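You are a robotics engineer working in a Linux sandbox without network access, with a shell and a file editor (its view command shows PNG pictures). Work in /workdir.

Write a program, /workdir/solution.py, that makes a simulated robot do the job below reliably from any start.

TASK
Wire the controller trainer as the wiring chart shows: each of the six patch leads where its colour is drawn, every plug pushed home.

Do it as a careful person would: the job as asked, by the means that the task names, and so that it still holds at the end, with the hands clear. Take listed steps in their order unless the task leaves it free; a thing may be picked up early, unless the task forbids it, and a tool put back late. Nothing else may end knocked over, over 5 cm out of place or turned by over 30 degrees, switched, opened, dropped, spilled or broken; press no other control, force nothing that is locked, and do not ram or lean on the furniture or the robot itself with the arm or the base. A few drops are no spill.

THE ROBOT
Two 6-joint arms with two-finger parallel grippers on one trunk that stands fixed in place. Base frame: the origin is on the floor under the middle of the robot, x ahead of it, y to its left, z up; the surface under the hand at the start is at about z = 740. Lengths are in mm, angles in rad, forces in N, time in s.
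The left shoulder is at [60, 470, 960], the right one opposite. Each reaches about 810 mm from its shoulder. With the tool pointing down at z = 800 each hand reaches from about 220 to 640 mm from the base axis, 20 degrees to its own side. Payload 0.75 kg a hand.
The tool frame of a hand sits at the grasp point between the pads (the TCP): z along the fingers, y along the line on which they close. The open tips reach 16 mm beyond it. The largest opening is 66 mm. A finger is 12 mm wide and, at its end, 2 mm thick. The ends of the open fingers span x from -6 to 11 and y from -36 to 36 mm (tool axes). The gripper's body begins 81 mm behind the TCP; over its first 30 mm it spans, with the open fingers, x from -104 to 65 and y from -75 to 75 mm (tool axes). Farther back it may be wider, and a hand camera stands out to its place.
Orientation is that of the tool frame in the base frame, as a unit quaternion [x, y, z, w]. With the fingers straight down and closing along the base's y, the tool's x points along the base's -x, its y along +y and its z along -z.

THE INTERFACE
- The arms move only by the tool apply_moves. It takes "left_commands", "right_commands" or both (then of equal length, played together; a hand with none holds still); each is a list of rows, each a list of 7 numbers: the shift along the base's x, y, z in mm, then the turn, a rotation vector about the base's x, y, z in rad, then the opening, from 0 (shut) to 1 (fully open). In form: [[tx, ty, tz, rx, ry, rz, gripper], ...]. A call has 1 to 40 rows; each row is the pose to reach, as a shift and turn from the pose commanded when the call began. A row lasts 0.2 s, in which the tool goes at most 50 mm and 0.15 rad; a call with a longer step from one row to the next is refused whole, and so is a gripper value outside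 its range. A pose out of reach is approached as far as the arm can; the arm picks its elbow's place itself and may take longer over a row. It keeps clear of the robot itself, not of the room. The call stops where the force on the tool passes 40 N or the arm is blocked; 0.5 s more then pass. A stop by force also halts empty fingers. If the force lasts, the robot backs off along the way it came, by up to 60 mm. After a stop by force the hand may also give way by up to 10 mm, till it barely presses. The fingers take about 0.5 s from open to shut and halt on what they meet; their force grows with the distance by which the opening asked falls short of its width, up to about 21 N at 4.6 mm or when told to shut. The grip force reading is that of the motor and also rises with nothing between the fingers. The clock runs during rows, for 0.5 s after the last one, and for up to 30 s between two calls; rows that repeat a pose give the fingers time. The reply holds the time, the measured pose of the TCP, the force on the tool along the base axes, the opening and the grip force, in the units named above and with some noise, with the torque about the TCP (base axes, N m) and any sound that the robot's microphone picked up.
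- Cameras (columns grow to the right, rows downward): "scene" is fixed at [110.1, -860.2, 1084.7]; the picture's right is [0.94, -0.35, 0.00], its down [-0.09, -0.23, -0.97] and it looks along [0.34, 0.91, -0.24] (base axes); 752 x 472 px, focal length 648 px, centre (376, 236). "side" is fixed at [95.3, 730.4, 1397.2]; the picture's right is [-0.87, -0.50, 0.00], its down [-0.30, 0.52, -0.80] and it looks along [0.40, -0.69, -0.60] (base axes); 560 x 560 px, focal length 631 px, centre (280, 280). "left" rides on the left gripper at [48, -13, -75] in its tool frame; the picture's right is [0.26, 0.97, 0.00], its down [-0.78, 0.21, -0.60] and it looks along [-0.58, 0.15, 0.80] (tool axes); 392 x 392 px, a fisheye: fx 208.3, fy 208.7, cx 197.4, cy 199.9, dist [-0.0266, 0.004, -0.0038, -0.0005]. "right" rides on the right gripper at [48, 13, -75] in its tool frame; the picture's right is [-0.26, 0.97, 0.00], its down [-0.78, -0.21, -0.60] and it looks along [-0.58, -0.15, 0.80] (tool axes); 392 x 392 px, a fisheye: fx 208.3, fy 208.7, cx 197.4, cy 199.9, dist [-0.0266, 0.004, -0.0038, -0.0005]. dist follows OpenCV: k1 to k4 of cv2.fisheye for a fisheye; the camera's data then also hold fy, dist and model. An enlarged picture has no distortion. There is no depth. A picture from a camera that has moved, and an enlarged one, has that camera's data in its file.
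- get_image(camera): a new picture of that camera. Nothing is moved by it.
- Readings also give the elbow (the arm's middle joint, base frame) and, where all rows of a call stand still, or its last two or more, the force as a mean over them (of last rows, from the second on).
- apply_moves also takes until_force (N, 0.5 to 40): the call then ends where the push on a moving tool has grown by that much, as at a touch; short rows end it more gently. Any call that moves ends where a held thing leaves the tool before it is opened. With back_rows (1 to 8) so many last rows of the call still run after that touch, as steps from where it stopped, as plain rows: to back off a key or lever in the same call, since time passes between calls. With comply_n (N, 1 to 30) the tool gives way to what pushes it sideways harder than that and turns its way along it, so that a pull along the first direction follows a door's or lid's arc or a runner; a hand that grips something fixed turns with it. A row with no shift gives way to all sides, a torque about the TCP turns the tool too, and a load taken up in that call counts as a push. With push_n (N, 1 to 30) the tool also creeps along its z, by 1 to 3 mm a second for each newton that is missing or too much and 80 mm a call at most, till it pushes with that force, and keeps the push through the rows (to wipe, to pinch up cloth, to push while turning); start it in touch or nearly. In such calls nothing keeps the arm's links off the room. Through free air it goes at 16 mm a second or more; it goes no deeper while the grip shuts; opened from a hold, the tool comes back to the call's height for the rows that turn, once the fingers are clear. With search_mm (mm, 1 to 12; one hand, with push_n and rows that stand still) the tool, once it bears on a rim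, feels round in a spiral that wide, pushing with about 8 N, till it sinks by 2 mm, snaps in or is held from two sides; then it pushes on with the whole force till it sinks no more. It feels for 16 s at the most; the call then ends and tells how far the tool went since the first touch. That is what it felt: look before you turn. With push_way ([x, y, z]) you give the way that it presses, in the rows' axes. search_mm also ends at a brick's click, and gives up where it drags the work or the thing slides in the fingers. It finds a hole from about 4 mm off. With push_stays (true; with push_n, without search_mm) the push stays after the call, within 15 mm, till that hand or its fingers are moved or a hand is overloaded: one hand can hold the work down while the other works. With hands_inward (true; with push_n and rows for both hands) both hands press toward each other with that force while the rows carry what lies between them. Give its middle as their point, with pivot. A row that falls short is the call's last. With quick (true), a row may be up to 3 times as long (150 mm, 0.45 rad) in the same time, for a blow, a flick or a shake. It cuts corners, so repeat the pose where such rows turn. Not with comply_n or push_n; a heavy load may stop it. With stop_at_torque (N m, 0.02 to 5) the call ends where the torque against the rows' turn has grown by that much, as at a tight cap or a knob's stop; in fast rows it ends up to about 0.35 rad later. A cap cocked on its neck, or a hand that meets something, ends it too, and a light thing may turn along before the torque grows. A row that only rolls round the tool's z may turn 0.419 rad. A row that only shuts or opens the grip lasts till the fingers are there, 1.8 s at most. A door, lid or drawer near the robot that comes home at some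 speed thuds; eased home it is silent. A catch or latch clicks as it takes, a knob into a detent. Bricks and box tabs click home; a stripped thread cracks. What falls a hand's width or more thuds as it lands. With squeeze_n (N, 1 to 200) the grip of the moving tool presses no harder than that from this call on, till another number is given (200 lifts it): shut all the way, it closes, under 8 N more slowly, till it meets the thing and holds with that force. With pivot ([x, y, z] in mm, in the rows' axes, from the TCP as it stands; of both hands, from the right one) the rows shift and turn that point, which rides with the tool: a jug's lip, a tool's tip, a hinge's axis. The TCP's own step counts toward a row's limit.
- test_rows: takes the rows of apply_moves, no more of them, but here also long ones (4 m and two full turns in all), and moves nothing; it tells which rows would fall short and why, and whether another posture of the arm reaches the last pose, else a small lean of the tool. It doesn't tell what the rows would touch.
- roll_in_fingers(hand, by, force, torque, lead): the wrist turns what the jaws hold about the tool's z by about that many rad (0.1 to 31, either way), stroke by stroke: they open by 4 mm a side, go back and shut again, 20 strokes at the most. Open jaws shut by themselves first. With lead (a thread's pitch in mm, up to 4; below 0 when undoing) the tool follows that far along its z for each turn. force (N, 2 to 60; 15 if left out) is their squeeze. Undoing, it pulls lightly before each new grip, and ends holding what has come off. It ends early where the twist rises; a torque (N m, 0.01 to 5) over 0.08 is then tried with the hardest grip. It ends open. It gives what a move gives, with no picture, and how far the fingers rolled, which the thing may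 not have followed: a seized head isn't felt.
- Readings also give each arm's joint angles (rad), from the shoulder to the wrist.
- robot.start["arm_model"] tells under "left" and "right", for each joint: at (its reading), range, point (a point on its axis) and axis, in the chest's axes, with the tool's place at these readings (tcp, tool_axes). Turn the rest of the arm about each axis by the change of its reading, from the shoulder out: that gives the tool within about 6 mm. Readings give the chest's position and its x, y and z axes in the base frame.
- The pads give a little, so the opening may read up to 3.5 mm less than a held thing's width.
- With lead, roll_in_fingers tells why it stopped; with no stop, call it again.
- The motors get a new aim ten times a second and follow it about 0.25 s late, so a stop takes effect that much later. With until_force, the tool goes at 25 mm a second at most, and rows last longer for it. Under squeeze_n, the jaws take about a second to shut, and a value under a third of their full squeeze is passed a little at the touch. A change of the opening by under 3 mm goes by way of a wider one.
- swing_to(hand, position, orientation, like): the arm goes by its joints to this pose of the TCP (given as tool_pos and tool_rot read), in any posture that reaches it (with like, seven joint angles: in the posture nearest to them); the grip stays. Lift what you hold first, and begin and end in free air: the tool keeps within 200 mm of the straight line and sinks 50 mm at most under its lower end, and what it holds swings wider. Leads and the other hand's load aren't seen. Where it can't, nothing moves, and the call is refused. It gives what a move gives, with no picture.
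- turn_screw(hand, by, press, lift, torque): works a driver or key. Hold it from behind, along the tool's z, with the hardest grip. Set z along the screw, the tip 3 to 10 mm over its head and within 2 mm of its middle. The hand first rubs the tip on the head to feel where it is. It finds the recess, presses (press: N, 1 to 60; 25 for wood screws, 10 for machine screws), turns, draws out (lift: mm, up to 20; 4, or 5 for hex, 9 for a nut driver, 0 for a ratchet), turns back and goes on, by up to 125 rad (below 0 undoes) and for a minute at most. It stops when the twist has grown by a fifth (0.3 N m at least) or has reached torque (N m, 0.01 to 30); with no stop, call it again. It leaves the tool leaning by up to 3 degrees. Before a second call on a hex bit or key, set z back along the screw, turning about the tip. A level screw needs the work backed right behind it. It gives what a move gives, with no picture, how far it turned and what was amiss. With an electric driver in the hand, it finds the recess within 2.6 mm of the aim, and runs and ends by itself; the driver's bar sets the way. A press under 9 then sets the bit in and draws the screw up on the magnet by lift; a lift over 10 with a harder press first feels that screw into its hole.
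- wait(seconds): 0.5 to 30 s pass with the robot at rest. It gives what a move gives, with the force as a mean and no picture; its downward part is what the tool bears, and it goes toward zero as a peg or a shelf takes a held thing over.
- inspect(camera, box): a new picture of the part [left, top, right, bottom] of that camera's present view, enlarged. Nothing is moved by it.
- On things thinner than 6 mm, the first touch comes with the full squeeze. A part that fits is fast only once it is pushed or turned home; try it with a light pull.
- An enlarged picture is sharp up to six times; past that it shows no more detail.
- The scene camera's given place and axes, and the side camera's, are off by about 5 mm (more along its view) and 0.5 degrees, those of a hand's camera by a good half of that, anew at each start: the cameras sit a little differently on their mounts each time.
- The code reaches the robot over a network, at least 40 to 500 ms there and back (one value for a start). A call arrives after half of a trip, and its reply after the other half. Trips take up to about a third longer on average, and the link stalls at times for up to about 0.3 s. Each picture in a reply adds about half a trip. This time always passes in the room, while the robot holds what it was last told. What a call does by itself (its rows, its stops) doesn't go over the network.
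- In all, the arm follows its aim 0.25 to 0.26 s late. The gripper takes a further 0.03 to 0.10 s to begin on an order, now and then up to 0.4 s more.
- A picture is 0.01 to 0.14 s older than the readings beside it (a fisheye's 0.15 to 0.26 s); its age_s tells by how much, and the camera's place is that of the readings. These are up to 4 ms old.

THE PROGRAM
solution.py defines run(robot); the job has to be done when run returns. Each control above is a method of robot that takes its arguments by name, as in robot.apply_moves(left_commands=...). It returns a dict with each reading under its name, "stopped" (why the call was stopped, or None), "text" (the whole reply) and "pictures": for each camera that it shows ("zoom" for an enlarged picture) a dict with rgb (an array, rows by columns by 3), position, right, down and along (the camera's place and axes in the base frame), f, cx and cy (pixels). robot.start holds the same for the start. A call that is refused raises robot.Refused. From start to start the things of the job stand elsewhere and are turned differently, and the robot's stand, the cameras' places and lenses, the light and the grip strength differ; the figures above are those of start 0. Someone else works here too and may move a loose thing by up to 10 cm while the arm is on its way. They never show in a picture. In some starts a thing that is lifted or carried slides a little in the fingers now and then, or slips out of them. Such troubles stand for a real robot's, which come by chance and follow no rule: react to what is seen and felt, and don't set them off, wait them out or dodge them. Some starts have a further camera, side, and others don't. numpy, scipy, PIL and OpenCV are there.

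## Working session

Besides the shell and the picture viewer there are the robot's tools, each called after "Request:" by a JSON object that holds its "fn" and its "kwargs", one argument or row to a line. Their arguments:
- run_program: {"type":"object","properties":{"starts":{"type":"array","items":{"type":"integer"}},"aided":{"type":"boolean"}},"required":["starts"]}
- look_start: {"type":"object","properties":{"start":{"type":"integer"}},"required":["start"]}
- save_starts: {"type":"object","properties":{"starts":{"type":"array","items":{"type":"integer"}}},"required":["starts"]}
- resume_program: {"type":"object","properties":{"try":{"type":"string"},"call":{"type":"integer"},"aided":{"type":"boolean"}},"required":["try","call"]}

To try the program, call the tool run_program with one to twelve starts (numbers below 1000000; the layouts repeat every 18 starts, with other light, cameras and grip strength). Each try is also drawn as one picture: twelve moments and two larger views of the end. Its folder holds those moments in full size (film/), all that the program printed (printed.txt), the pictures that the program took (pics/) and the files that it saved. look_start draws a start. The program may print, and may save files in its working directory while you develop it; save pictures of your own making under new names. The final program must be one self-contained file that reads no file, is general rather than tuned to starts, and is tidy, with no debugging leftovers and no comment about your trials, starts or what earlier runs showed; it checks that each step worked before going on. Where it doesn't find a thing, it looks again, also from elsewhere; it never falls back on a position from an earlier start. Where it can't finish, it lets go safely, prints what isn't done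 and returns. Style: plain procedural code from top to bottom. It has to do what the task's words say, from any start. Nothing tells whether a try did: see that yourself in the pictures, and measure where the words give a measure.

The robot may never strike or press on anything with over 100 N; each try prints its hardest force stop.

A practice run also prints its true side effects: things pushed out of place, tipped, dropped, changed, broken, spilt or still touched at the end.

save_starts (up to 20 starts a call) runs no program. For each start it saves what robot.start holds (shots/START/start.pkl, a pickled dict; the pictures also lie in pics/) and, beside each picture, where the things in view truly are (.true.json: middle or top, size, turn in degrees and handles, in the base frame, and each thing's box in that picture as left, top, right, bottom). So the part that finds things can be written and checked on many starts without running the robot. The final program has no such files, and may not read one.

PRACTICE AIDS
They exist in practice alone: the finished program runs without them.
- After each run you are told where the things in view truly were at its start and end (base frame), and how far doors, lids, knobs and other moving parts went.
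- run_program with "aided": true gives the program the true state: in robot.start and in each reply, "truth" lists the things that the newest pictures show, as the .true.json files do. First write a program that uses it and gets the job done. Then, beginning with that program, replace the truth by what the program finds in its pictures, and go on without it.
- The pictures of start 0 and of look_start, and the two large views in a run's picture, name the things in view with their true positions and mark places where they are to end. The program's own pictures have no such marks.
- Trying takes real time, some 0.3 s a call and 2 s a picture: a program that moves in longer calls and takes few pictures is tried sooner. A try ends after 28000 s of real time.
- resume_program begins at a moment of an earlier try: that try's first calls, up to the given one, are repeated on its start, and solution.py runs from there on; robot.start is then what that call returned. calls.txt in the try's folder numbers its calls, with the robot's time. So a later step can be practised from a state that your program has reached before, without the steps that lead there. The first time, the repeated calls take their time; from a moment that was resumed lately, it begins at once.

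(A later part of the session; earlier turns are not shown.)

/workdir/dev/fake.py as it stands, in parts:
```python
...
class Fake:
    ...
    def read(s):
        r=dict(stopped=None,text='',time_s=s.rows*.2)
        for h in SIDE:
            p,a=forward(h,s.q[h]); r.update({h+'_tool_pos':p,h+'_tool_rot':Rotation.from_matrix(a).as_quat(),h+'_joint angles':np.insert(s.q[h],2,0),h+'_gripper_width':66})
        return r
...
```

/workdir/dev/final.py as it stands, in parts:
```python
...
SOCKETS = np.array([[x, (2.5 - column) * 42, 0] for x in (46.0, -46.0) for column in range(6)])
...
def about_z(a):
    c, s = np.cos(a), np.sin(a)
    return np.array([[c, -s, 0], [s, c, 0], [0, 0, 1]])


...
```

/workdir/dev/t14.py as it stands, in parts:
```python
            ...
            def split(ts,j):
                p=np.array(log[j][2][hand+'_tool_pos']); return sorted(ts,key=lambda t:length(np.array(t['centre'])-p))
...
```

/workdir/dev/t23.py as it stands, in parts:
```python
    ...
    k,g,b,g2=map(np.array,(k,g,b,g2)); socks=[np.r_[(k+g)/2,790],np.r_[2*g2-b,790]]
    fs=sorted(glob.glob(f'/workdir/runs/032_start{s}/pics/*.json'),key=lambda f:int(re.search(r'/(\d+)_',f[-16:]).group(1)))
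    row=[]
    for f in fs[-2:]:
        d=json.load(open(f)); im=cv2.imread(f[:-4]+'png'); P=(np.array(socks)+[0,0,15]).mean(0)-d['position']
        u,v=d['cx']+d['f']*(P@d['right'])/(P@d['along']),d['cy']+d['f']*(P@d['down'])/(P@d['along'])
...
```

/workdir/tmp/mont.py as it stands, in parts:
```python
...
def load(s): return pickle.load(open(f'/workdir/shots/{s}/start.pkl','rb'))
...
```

View /workdir/tmp/b.png

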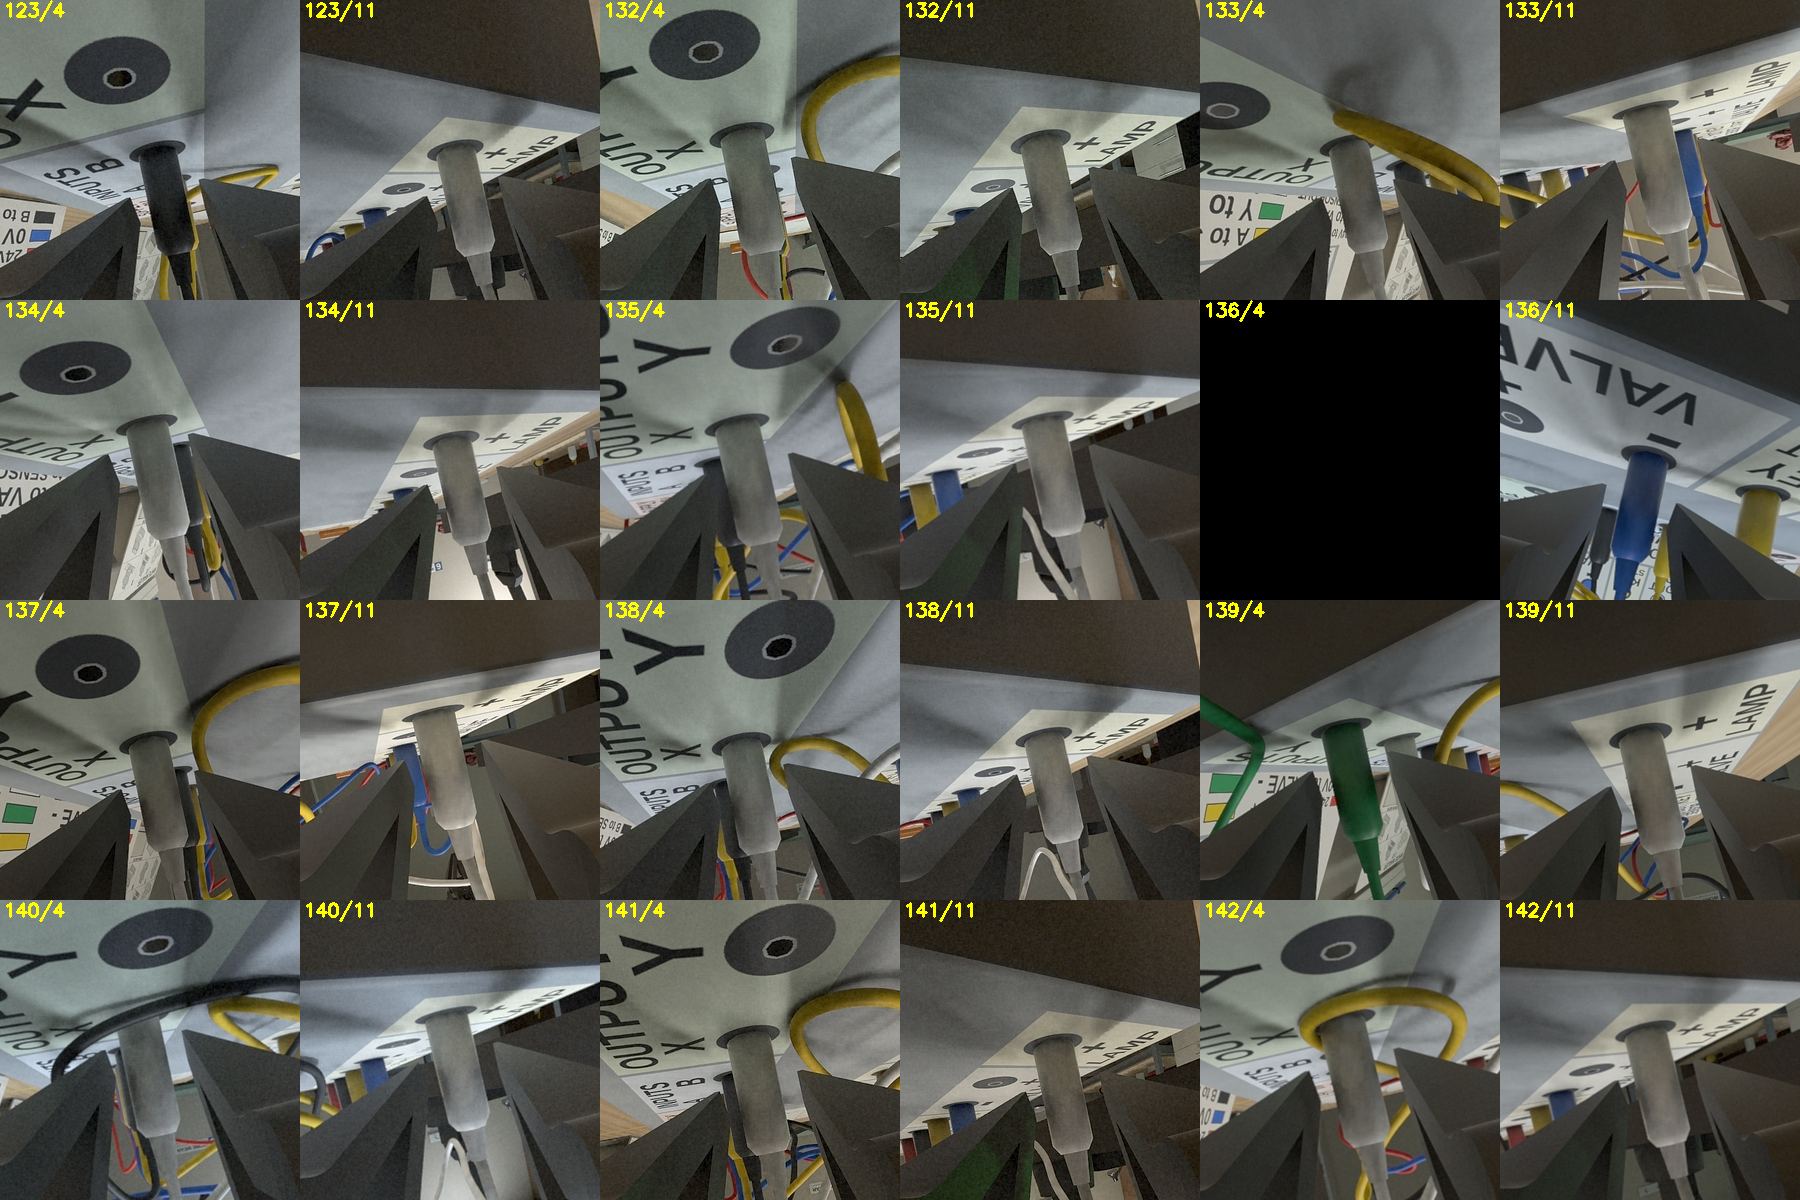

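```bash
cd /workdir/dev; cat > t25.py <<'E'
exec(open('t23.py').read().split('rows=[]')[0])
tiles=[]
for s,lo,hi in ((123,700,790),(136,1040,1260),(139,735,745),(140,745,800)):
    fs=sorted(glob.glob(f'/workdir/runs/032_start{s}/pics/*.json'),key=lambda f:int(re.search(r'/(\d+)_',f[-16:]).group(1)))
    for f in fs:
        n=int(re.search(r'/(\d+)_',f[-16:]).group(1)); d=json.load(open(f))
        if lo<=n<=hi and d['position'][2]<832:
            im=cv2.imread(f[:-4]+'png')[30:330,46:346].copy()
            im=np.clip(255*(im/255.)**0.7,0,255).astype(np.uint8); cv2.putText(im,f'{s}:{n}',(3,16),0,.6,(0,255,255),2); tiles.append(im)
while len(tiles)%5: tiles.append(tiles[0]*0)
top=np.vstack([np.hstack(tiles[i:i+5]) for i in range(0,len(tiles),5)])
fr=sorted(glob.glob('/workdir/runs/032_start136/film/*.png')); print(fr, cv2.imread(fr[0]).shape)
cv2.imwrite('/workdir/tmp/b.png',top)
a=[cv2.resize(cv2.imread(f)[150:330,300:540],None,fx=3,fy=3,interpolation=cv2.INTER_CUBIC) for f in (fr[0],fr[-1])]
cv2.imwrite('/workdir/tmp/c.png',np.hstack(a))
E
python t25.py; cat ../runs/032_start136/pics/000_scene.json; ls ../runs/032_start136/pics | head
```

```text
['/workdir/runs/032_start136/film/00_0s.png', '/workdir/runs/032_start136/film/01_55s.png', '/workdir/runs/032_start136/film/02_127s.png', '/workdir/runs/032_start136/film/03_270s.png', '/workdir/runs/032_start136/film/04_419s.png', '/workdir/runs/032_start136/film/05_645s.png', '/workdir/runs/032_start136/film/06_886s.png', '/workdir/runs/032_start136/film/07_1097s.png', '/workdir/runs/032_start136/film/08_1363s.png', '/workdir/runs/032_start136/film/09_1868s.png', '/workdir/runs/032_start136/film/10_2305s.png', '/workdir/runs/032_start136/film/11_2717s.png'] (400, 640, 3)
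{"position": [133.8, -796.1, 1254.9], "right": [0.9549, -0.2971, 0.0], "down": [-0.1459, -0.4691, -0.871], "along": [0.2587, 0.8317, -0.4913], "f": 627.0, "cx": 376.0, "cy": 236.0, "age_s": 0.083}000_left.json
000_left.png
000_right.json
000_right.png
000_scene.json
000_scene.png
000_side.json
000_side.png
020_zoom.json
020_zoom.png
```

View /workdir/tmp/b.png

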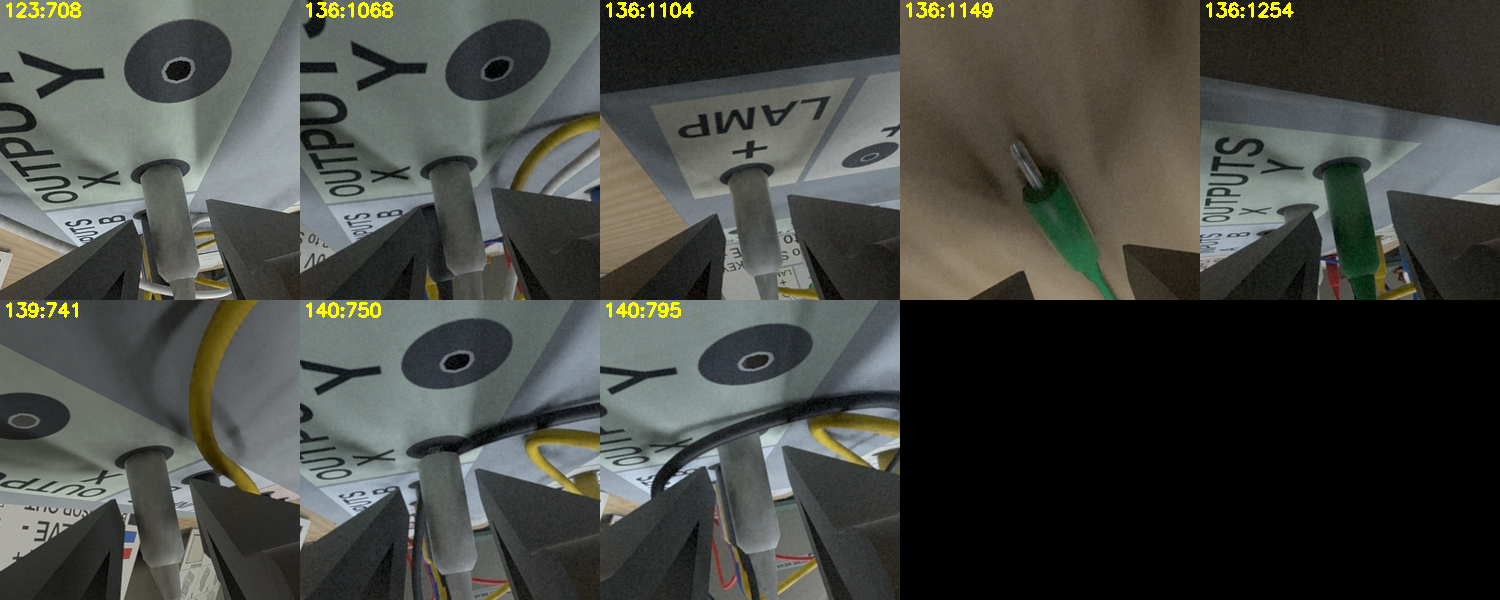

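View /workdir/tmp/c.png

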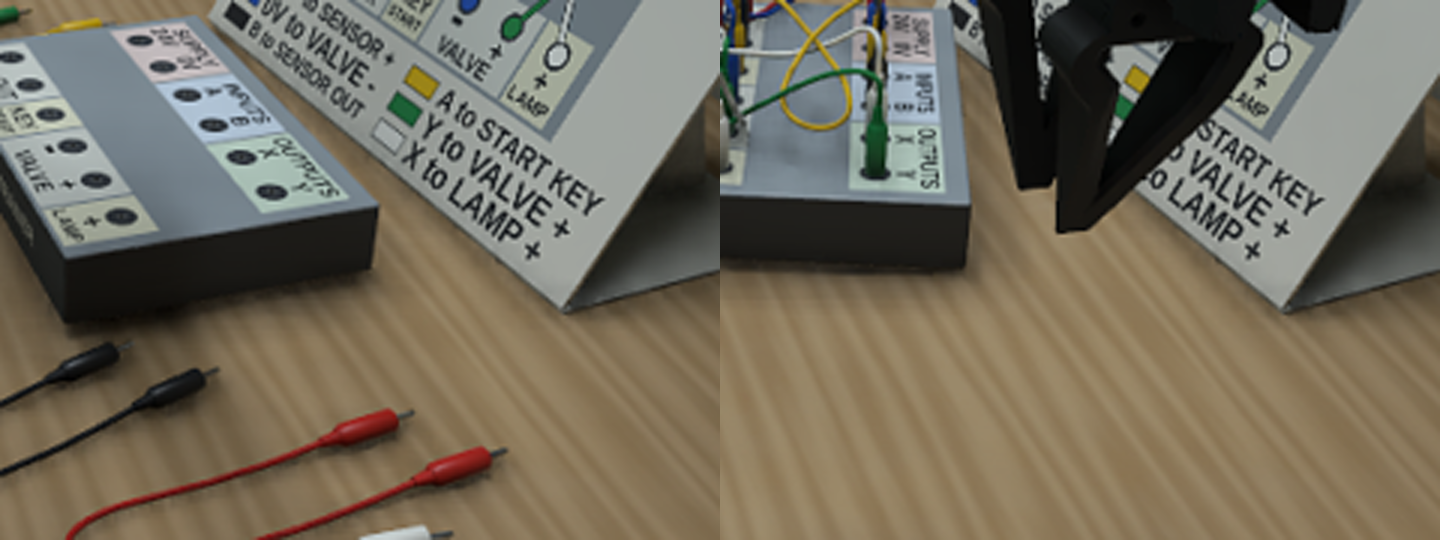

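```bash
cd /workdir/dev; cat > t26.py <<'E'
import json,glob,cv2,numpy as np,re
import final as F
ends={123:((472,122),(381,133),(446,-86),(361,-33)),132:((438,136),(346,127),(456,-74),(361,-40)),133:((496,181),(405,169),(524,-27),(427,2)),
134:((514,41),(422,42),(513,-169),(422,-126)),135:((457,121),(365,133),(431,-87),(345,-34)),136:((507,145),(421,177),(434,-52),(362,19)),
137:((545,9),(453,10),(544,-201),(452,-158)),138:((541,-29),(450,-16),(514,-237),(428,-183)),139:((520,133),(428,122),(545,-76),(448,-45)),
140:((486,15),(395,14),(489,-195),(397,-154)),141:((472,122),(381,133),(446,-86),(360,-34)),142:((459,143),(367,150),(442,-66),(354,-17))}
def rigid(A,B):
    a,b=A-A.mean(0),B-B.mean(0); th=np.arctan2((a[:,0]*b[:,1]-a[:,1]*b[:,0]).sum(),(a*b).sum()); R=F.about_z(th)[:2,:2]
    return B.mean(0)-R@A.mean(0),th
for s,e in ends.items():
    m,th=rigid(F.SOCKETS[[0,6,5,10],:2],np.array(e,float)); print(s,s%18,'end',m.round(),np.degrees(th).round(1))
d=json.load(open('/workdir/runs/032_start136/pics/000_scene.json'))
def back(u,v,x0=0):
    u,v=((u-x0)/3+300)*752/640,(v/3+150)*472/400
    r=np.array(d['along'])+(u-d['cx'])/d['f']*np.array(d['right'])+(v-d['cy'])/d['f']*np.array(d['down']); p=np.array(d['position'])
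    return (p+r*(790-p[2])/r[2])[:2]
P=np.array([back(*q) for q in ((140,41),(163,66),(187,94),(214,125),(241,157),(271,191),(121,217),(97,180),(73,146),(51,114))])
m,th=rigid(F.SOCKETS[[0,1,2,3,4,5,11,10,9,8],:2],P); print('136 start',m.round(),np.degrees(th).round(1),'end Y seen',back(875,172,720).round())
E
python t26.py; grep -h "\] trainer" ../runs/031_start*/log.txt ../keep/*log* 2>/dev/null | cut -c1-80 | head -30
```

```text
123 15 end [414.  24.] -7.0
132 6 end [401.  27.] 5.0
133 7 end [464.  71.] 7.6
134 8 end [468. -63.] -0.3
135 9 end [398.  23.] -7.0
136 10 end [427.  62.] -20.4
137 11 end [498. -95.] -0.4
138 12 end [ 482. -127.] -7.5
139 13 end [486.  23.] 6.8
140 14 end [442. -90.] 0.7
141 15 end [413.  23.] -7.1
142 16 end [405.  42.] -4.5
136 start [432.  14.] 0.9 end Y seen [423. -50.]
[47 158s] trainer [ 483.7 -133.3  793.1]
[47 143s] trainer [491.2  26.8 788.7]
[44 159s] trainer [438.9 -92.6 791.4]
[45 139s] trainer [412.3  18.8 788. ]
[45 145s] trainer [406.2  32.2 790. ]
[45 160s] trainer [464.1  25.8 788.4]
[47 158s] trainer [477.8  15.2 789.6]
[45 145s] trainer [415.1  18.2 790. ]
[47 163s] trainer [476.5 -19.8 792.7]
[46 155s] trainer [458.3  30.2 789.9]
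[46 162s] trainer [391.4  76.8 790.6]
[50 144s] trainer [ 473.3 -134.1  790.2]
```

```bash
cd /workdir/runs/032_start136; awk '$2>1085 && $2<1370' calls.txt | awk '{printf "%s:%s:%s ", $1,$2,substr($4,1,3)}'; echo; cd /workdir/dev; cat > t27.py <<'E'
import json,glob,cv2,numpy as np,re,sys
s,lo,hi=sys.argv[1],int(sys.argv[2]),int(sys.argv[3]); tiles=[]
fs=sorted(glob.glob(f'/workdir/runs/032_start{s}/pics/*.json'),key=lambda f:int(re.search(r'/(\d+)_',f[-16:]).group(1)))
for f in fs:
    n=int(re.search(r'/(\d+)_',f[-16:]).group(1)); d=json.load(open(f))
    if lo<=n<=hi:
        im=cv2.resize(cv2.imread(f[:-4]+'png'),(300,300),interpolation=cv2.INTER_AREA)
        im=np.clip(255*(im/255.)**0.8,0,255).astype(np.uint8); cv2.putText(im,f'{n} {np.round(d["position"]).astype(int).tolist()}',(3,16),0,.55,(0,255,255),2); tiles.append(im)
while len(tiles)%6: tiles.append(tiles[0]*0)
cv2.imwrite('/workdir/tmp/b.png',np.vstack([np.hstack(tiles[i:i+6]) for i in range(0,len(tiles),6)]))
E
python t27.py 136 545 720
```

```text
492:1087.1:app 493:1092.6:app 494:1092.8:ins 495:1097.4:app 496:1100.7:app 497:1100.9:ins 498:1101.7:ins 499:1102.0:ins 500:1105.6:app 501:1110.3:app 502:1112.4:app 503:1112.6:ins 504:1114.9:app 505:1115.1:ins 506:1117.6:app 507:1119.7:app 508:1121.1:app 509:1123.4:app 510:1125.3:app 511:1127.2:app 512:1129.1:app 513:1131.2:app 514:1133.6:app 515:1135.5:app 516:1137.5:app 517:1139.6:app 518:1142.1:app 519:1143.2:app 520:1145.9:app 521:1154.8:app 522:1157.5:app 523:1157.7:ins 524:1166.7:app 525:1167.7:app 526:1167.9:ins 527:1168.5:ins 528:1172.4:app 529:1172.6:ins 530:1173.3:ins 531:1178.1:app 532:1179.2:app 533:1185.8:app 534:1187.7:app 535:1187.9:ins 536:1190.2:app 537:1190.5:ins 538:1193.1:app 539:1195.4:app 540:1196.7:app 541:1199.0:app 542:1200.7:app 543:1202.6:app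 544:1204.6:app 545:1206.5:app 546:1208.4:app 547:1210.3:app 548:1212.2:app 549:1214.2:app 550:1216.1:app 551:1218.6:app 552:1223.5:app 553:1224.6:app 554:1227.3:app 555:1234.9:app 556:1235.1:ins 557:1244.1:app 558:1244.3:ins 559:1245.0:ins 560:1251.0:app 561:1251.2:ins 562:1260.4:app 563:1261.9:app 564:1262.2:ins 565:1265.4:app 566:1265.6:ins 567:1274.8:app 568:1278.8:app 569:1279.0:ins 570:1281.8:app 571:1282.0:ins 572:1290.4:app 573:1290.6:ins 574:1295.1:app 575:1295.3:ins 576:1296.0:ins 577:1298.7:app 578:1306.8:app 579:1309.1:app 580:1309.3:ins 581:1311.7:app 582:1311.9:ins 583:1314.4:app 584:1316.2:app 585:1318.3:app 586:1319.6:app 587:1321.9:app 588:1323.8:app 589:1325.7:app 590:1327.6:app 591:1330.1:app 592:1335.1:app 593:1336.4:app 594:1339.2:app 595:1345.6:app 596:1345.8:ins 597:1350.0:app 598:1350.2:ins 599:1350.9:ins 600:1356.7:app 601:1356.9:ins 602:1363.0:app 603:1363.2:ins 604:1366.8:app 605:1367.0:ins 
```

View /workdir/tmp/b.png

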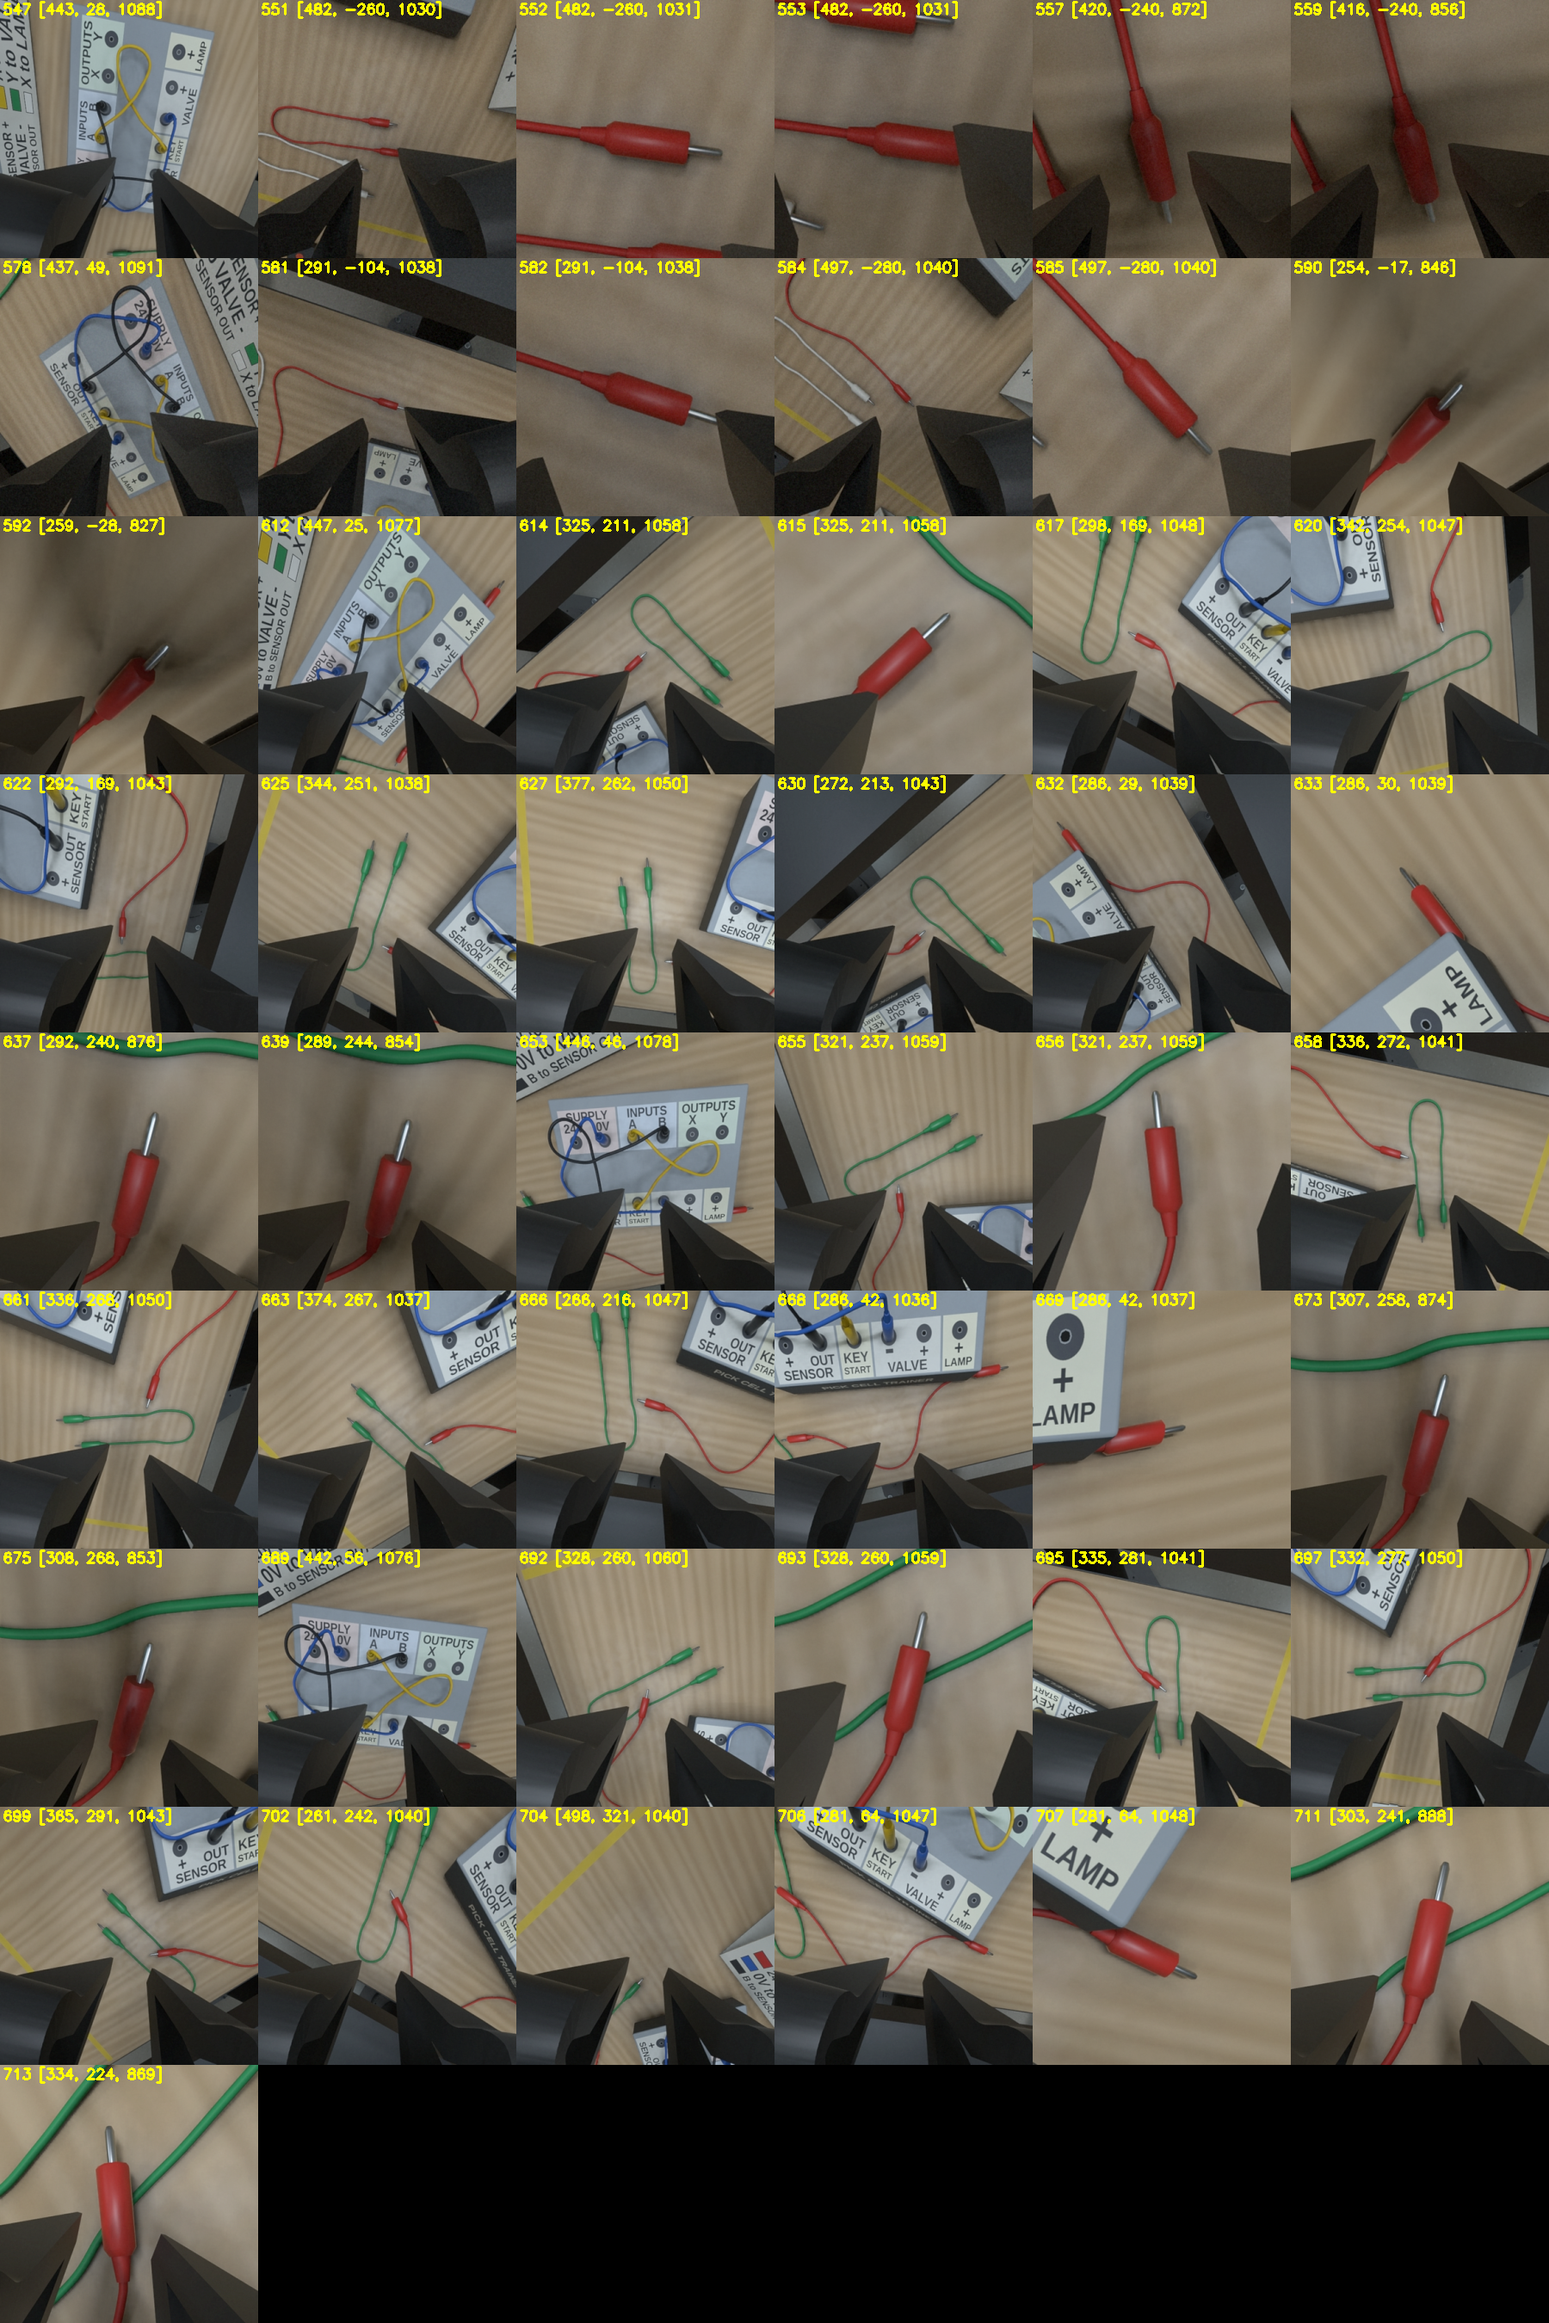

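```bash
cd /workdir/dev; python t27.py 136 714 860; grep -n "def look" -A32 p1.py p2.py | cut -c1-150 | head -60; grep -n "def locate_panel" -A22 p2.py; grep -n "SNAG" ../runs/031_start*/log.txt | cut -c1-200
```

```text
p1.py:408:def look(hand, points):
p1.py-409-    """An enlarged picture from the hand's camera that just takes in these points."""
p1.py-410-    place, axes = camera_pose(hand, read_joints(hand), state["offsets"][hand])
p1.py-411-    centre, focus, size = state["lens"][hand]
p1.py-412-    d = unit((points - place) @ axes)
p1.py-413-    pixels = centre + focus * np.minimum(np.arccos(d[:, 2:]), 0.75) * unit(d[:, :2])
p1.py-414-    half = np.clip(np.ptp(pixels, axis=0).max() / 2, size / 12, size / 3.6)
p1.py-415-    middle = np.clip((pixels.min(0) + pixels.max(0)) / 2, half + size / 9, size - half - size / 9)
p1.py-416-    picture = state["robot"].inspect(camera=hand, box=[int(v) for v in np.r_[middle - half, middle + half]])
p1.py-417-    picture = picture["pictures"]["zoom"]
p1.py-418-    return dict(hand=hand, read=read_joints(hand), gap=width(hand), place=place, axes=axes, rgb=picture["rgb"],
p1.py-419-                f=picture["f"], centre=np.array([picture["cx"], picture["cy"]]))
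p1.py-420-
p1.py-421-
p1.py-422-def around(point, radius):
p1.py-423-    """Points on a level circle."""
p1.py-424-    angles = np.arange(8) * np.pi / 4
p1.py-425-    return point + radius * np.c_[np.cos(angles), np.sin(angles), 0 * angles]
p1.py-426-
p1.py-427-
p1.py-428-def view_poses(hand, target, distance, slants=(0, 0.25, 0.5, 0.75), high=0.22):
p1.py-429-    """Joint angles from which the hand's camera looks down on a point, so high in its picture; the handiest first."""
p1.py-430-    eye, camera = mount(hand, 0)
p1.py-431-    sight = camera @ unit([0, -high, 1])
p1.py-432-    away = unit((target - shoulder(hand)) * FLAT)
p1.py-433-    now, options = joints(hand), []
p1.py-434-    for slant, spin in itertools.product(slants, np.arange(16) * np.pi / 8):
p1.py-435-        line = np.sin(slant) * away - np.cos(slant) * UP
p1.py-436-        axes = turn(line * spin) @ turn_onto(sight, line)
p1.py-437-        q = inverse(hand, target - distance * line - axes @ eye, axes)
p1.py-438-        if joint_room(q) > 0.1 and clearance(hand, q, OPENING) > 60 and under_domes(hand, q, OPENING) < 5:
p1.py-439-            options.append((8 * slant + np.abs(q - now) @ [1, 1, 1, 0.5, 0.5, 0.5], q))
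p1.py-440-    return [q for _, q in sorted(options, key=lambda option: option[0])]
116:def locate_panel(view, expected, axes, reach, swing):
117-    """The panel's pose in a picture, with the share of each ring's rim that fits and its likeness.
118-
119-    The rings also fit when they are counted a column or two off, so those poses are compared.
120-    """
121-    middle, axes, _ = fit_rings(view, *match_panel(view, expected, axes, reach, swing), reaches=(6, 4))
122-    options = []
123-    for columns in (0, -1, 1, -2, 2):
124-        found = fit_rings(view, middle + 42 * columns * axes[:, 1], axes, reaches=(3, 2))
125-        options.append((*found, likeness(view, *found[:2])))
126-    return max(options, key=lambda option: option[3] + 0.05 * option[2].sum() + 0.12 * (length(option[0] - expected) < 20))
127-
128-
129-def calibrate(sightings):
130-    """Finds the joints' offsets, the cameras' places on the hands and the trainer's pose from rings that were seen."""
131-    spread = np.tile([0.015, 0.008, 0.008, 0.04, 0.025, 0.025, 3, 3, 3], 2)
132-
133-    def unpack(x):
134-        offsets = dict(zip(SIDE, (x[4:] * spread).reshape(2, 9)))
135-        return offsets, (x[:3] + UP * (TABLE_Z + TRAINER_HEIGHT), about_z(x[3] / 100))
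136-
137-    def misfit(x):
138-        offsets, (middle, axes) = unpack(x)
../runs/031_start120/log.txt:276:[624 1254s] SNAG [1.8, -1.3, 1.0] [420.4  11.9 862.9] 2 14  NOTE 2.4
../runs/031_start120/log.txt:544:[1200 2319s] SNAG [3.5, 10.3, -1.2] [341.8 126.2 854.2] 3 52  NOTE 6.1 NOTE 10.0 NOTE 10.9
../runs/031_start124/log.txt:266:[637 1242s] SNAG [1.7, -14.5, -2.4] [284.4 259.3 865.9] 18 43  NOTE 1.8 NOTE 6.9 NOTE 1.6 NOTE 2.1 NOTE 2.4 NOTE 1.5 NOTE 1.0 NOTE 3.3 NOTE 1.3 NOTE 14.8
../runs/031_start126/log.txt:166:[423 904s] SNAG [3.5, -14.1, -3.4] [331.5 232.5 863.4] 14 39  NOTE 3.0 NOTE 3.1 NOTE 4.7 NOTE 0.9 NOTE 1.9 NOTE 1.0 NOTE 14.9
../runs/031_start126/log.txt:178:[466 1002s] SNAG [1.5, -11.6, -5.9] [341.3 243.3 873.4] 6 33  NOTE 1.0 NOTE 1.7 NOTE 13.1
../runs/031_start126/log.txt:213:[546 1184s] SNAG [1.6, -12.3, -5.9] [340.8 252.3 872.3] 6 34  NOTE 1.6 NOTE 3.6 NOTE 13.7
```

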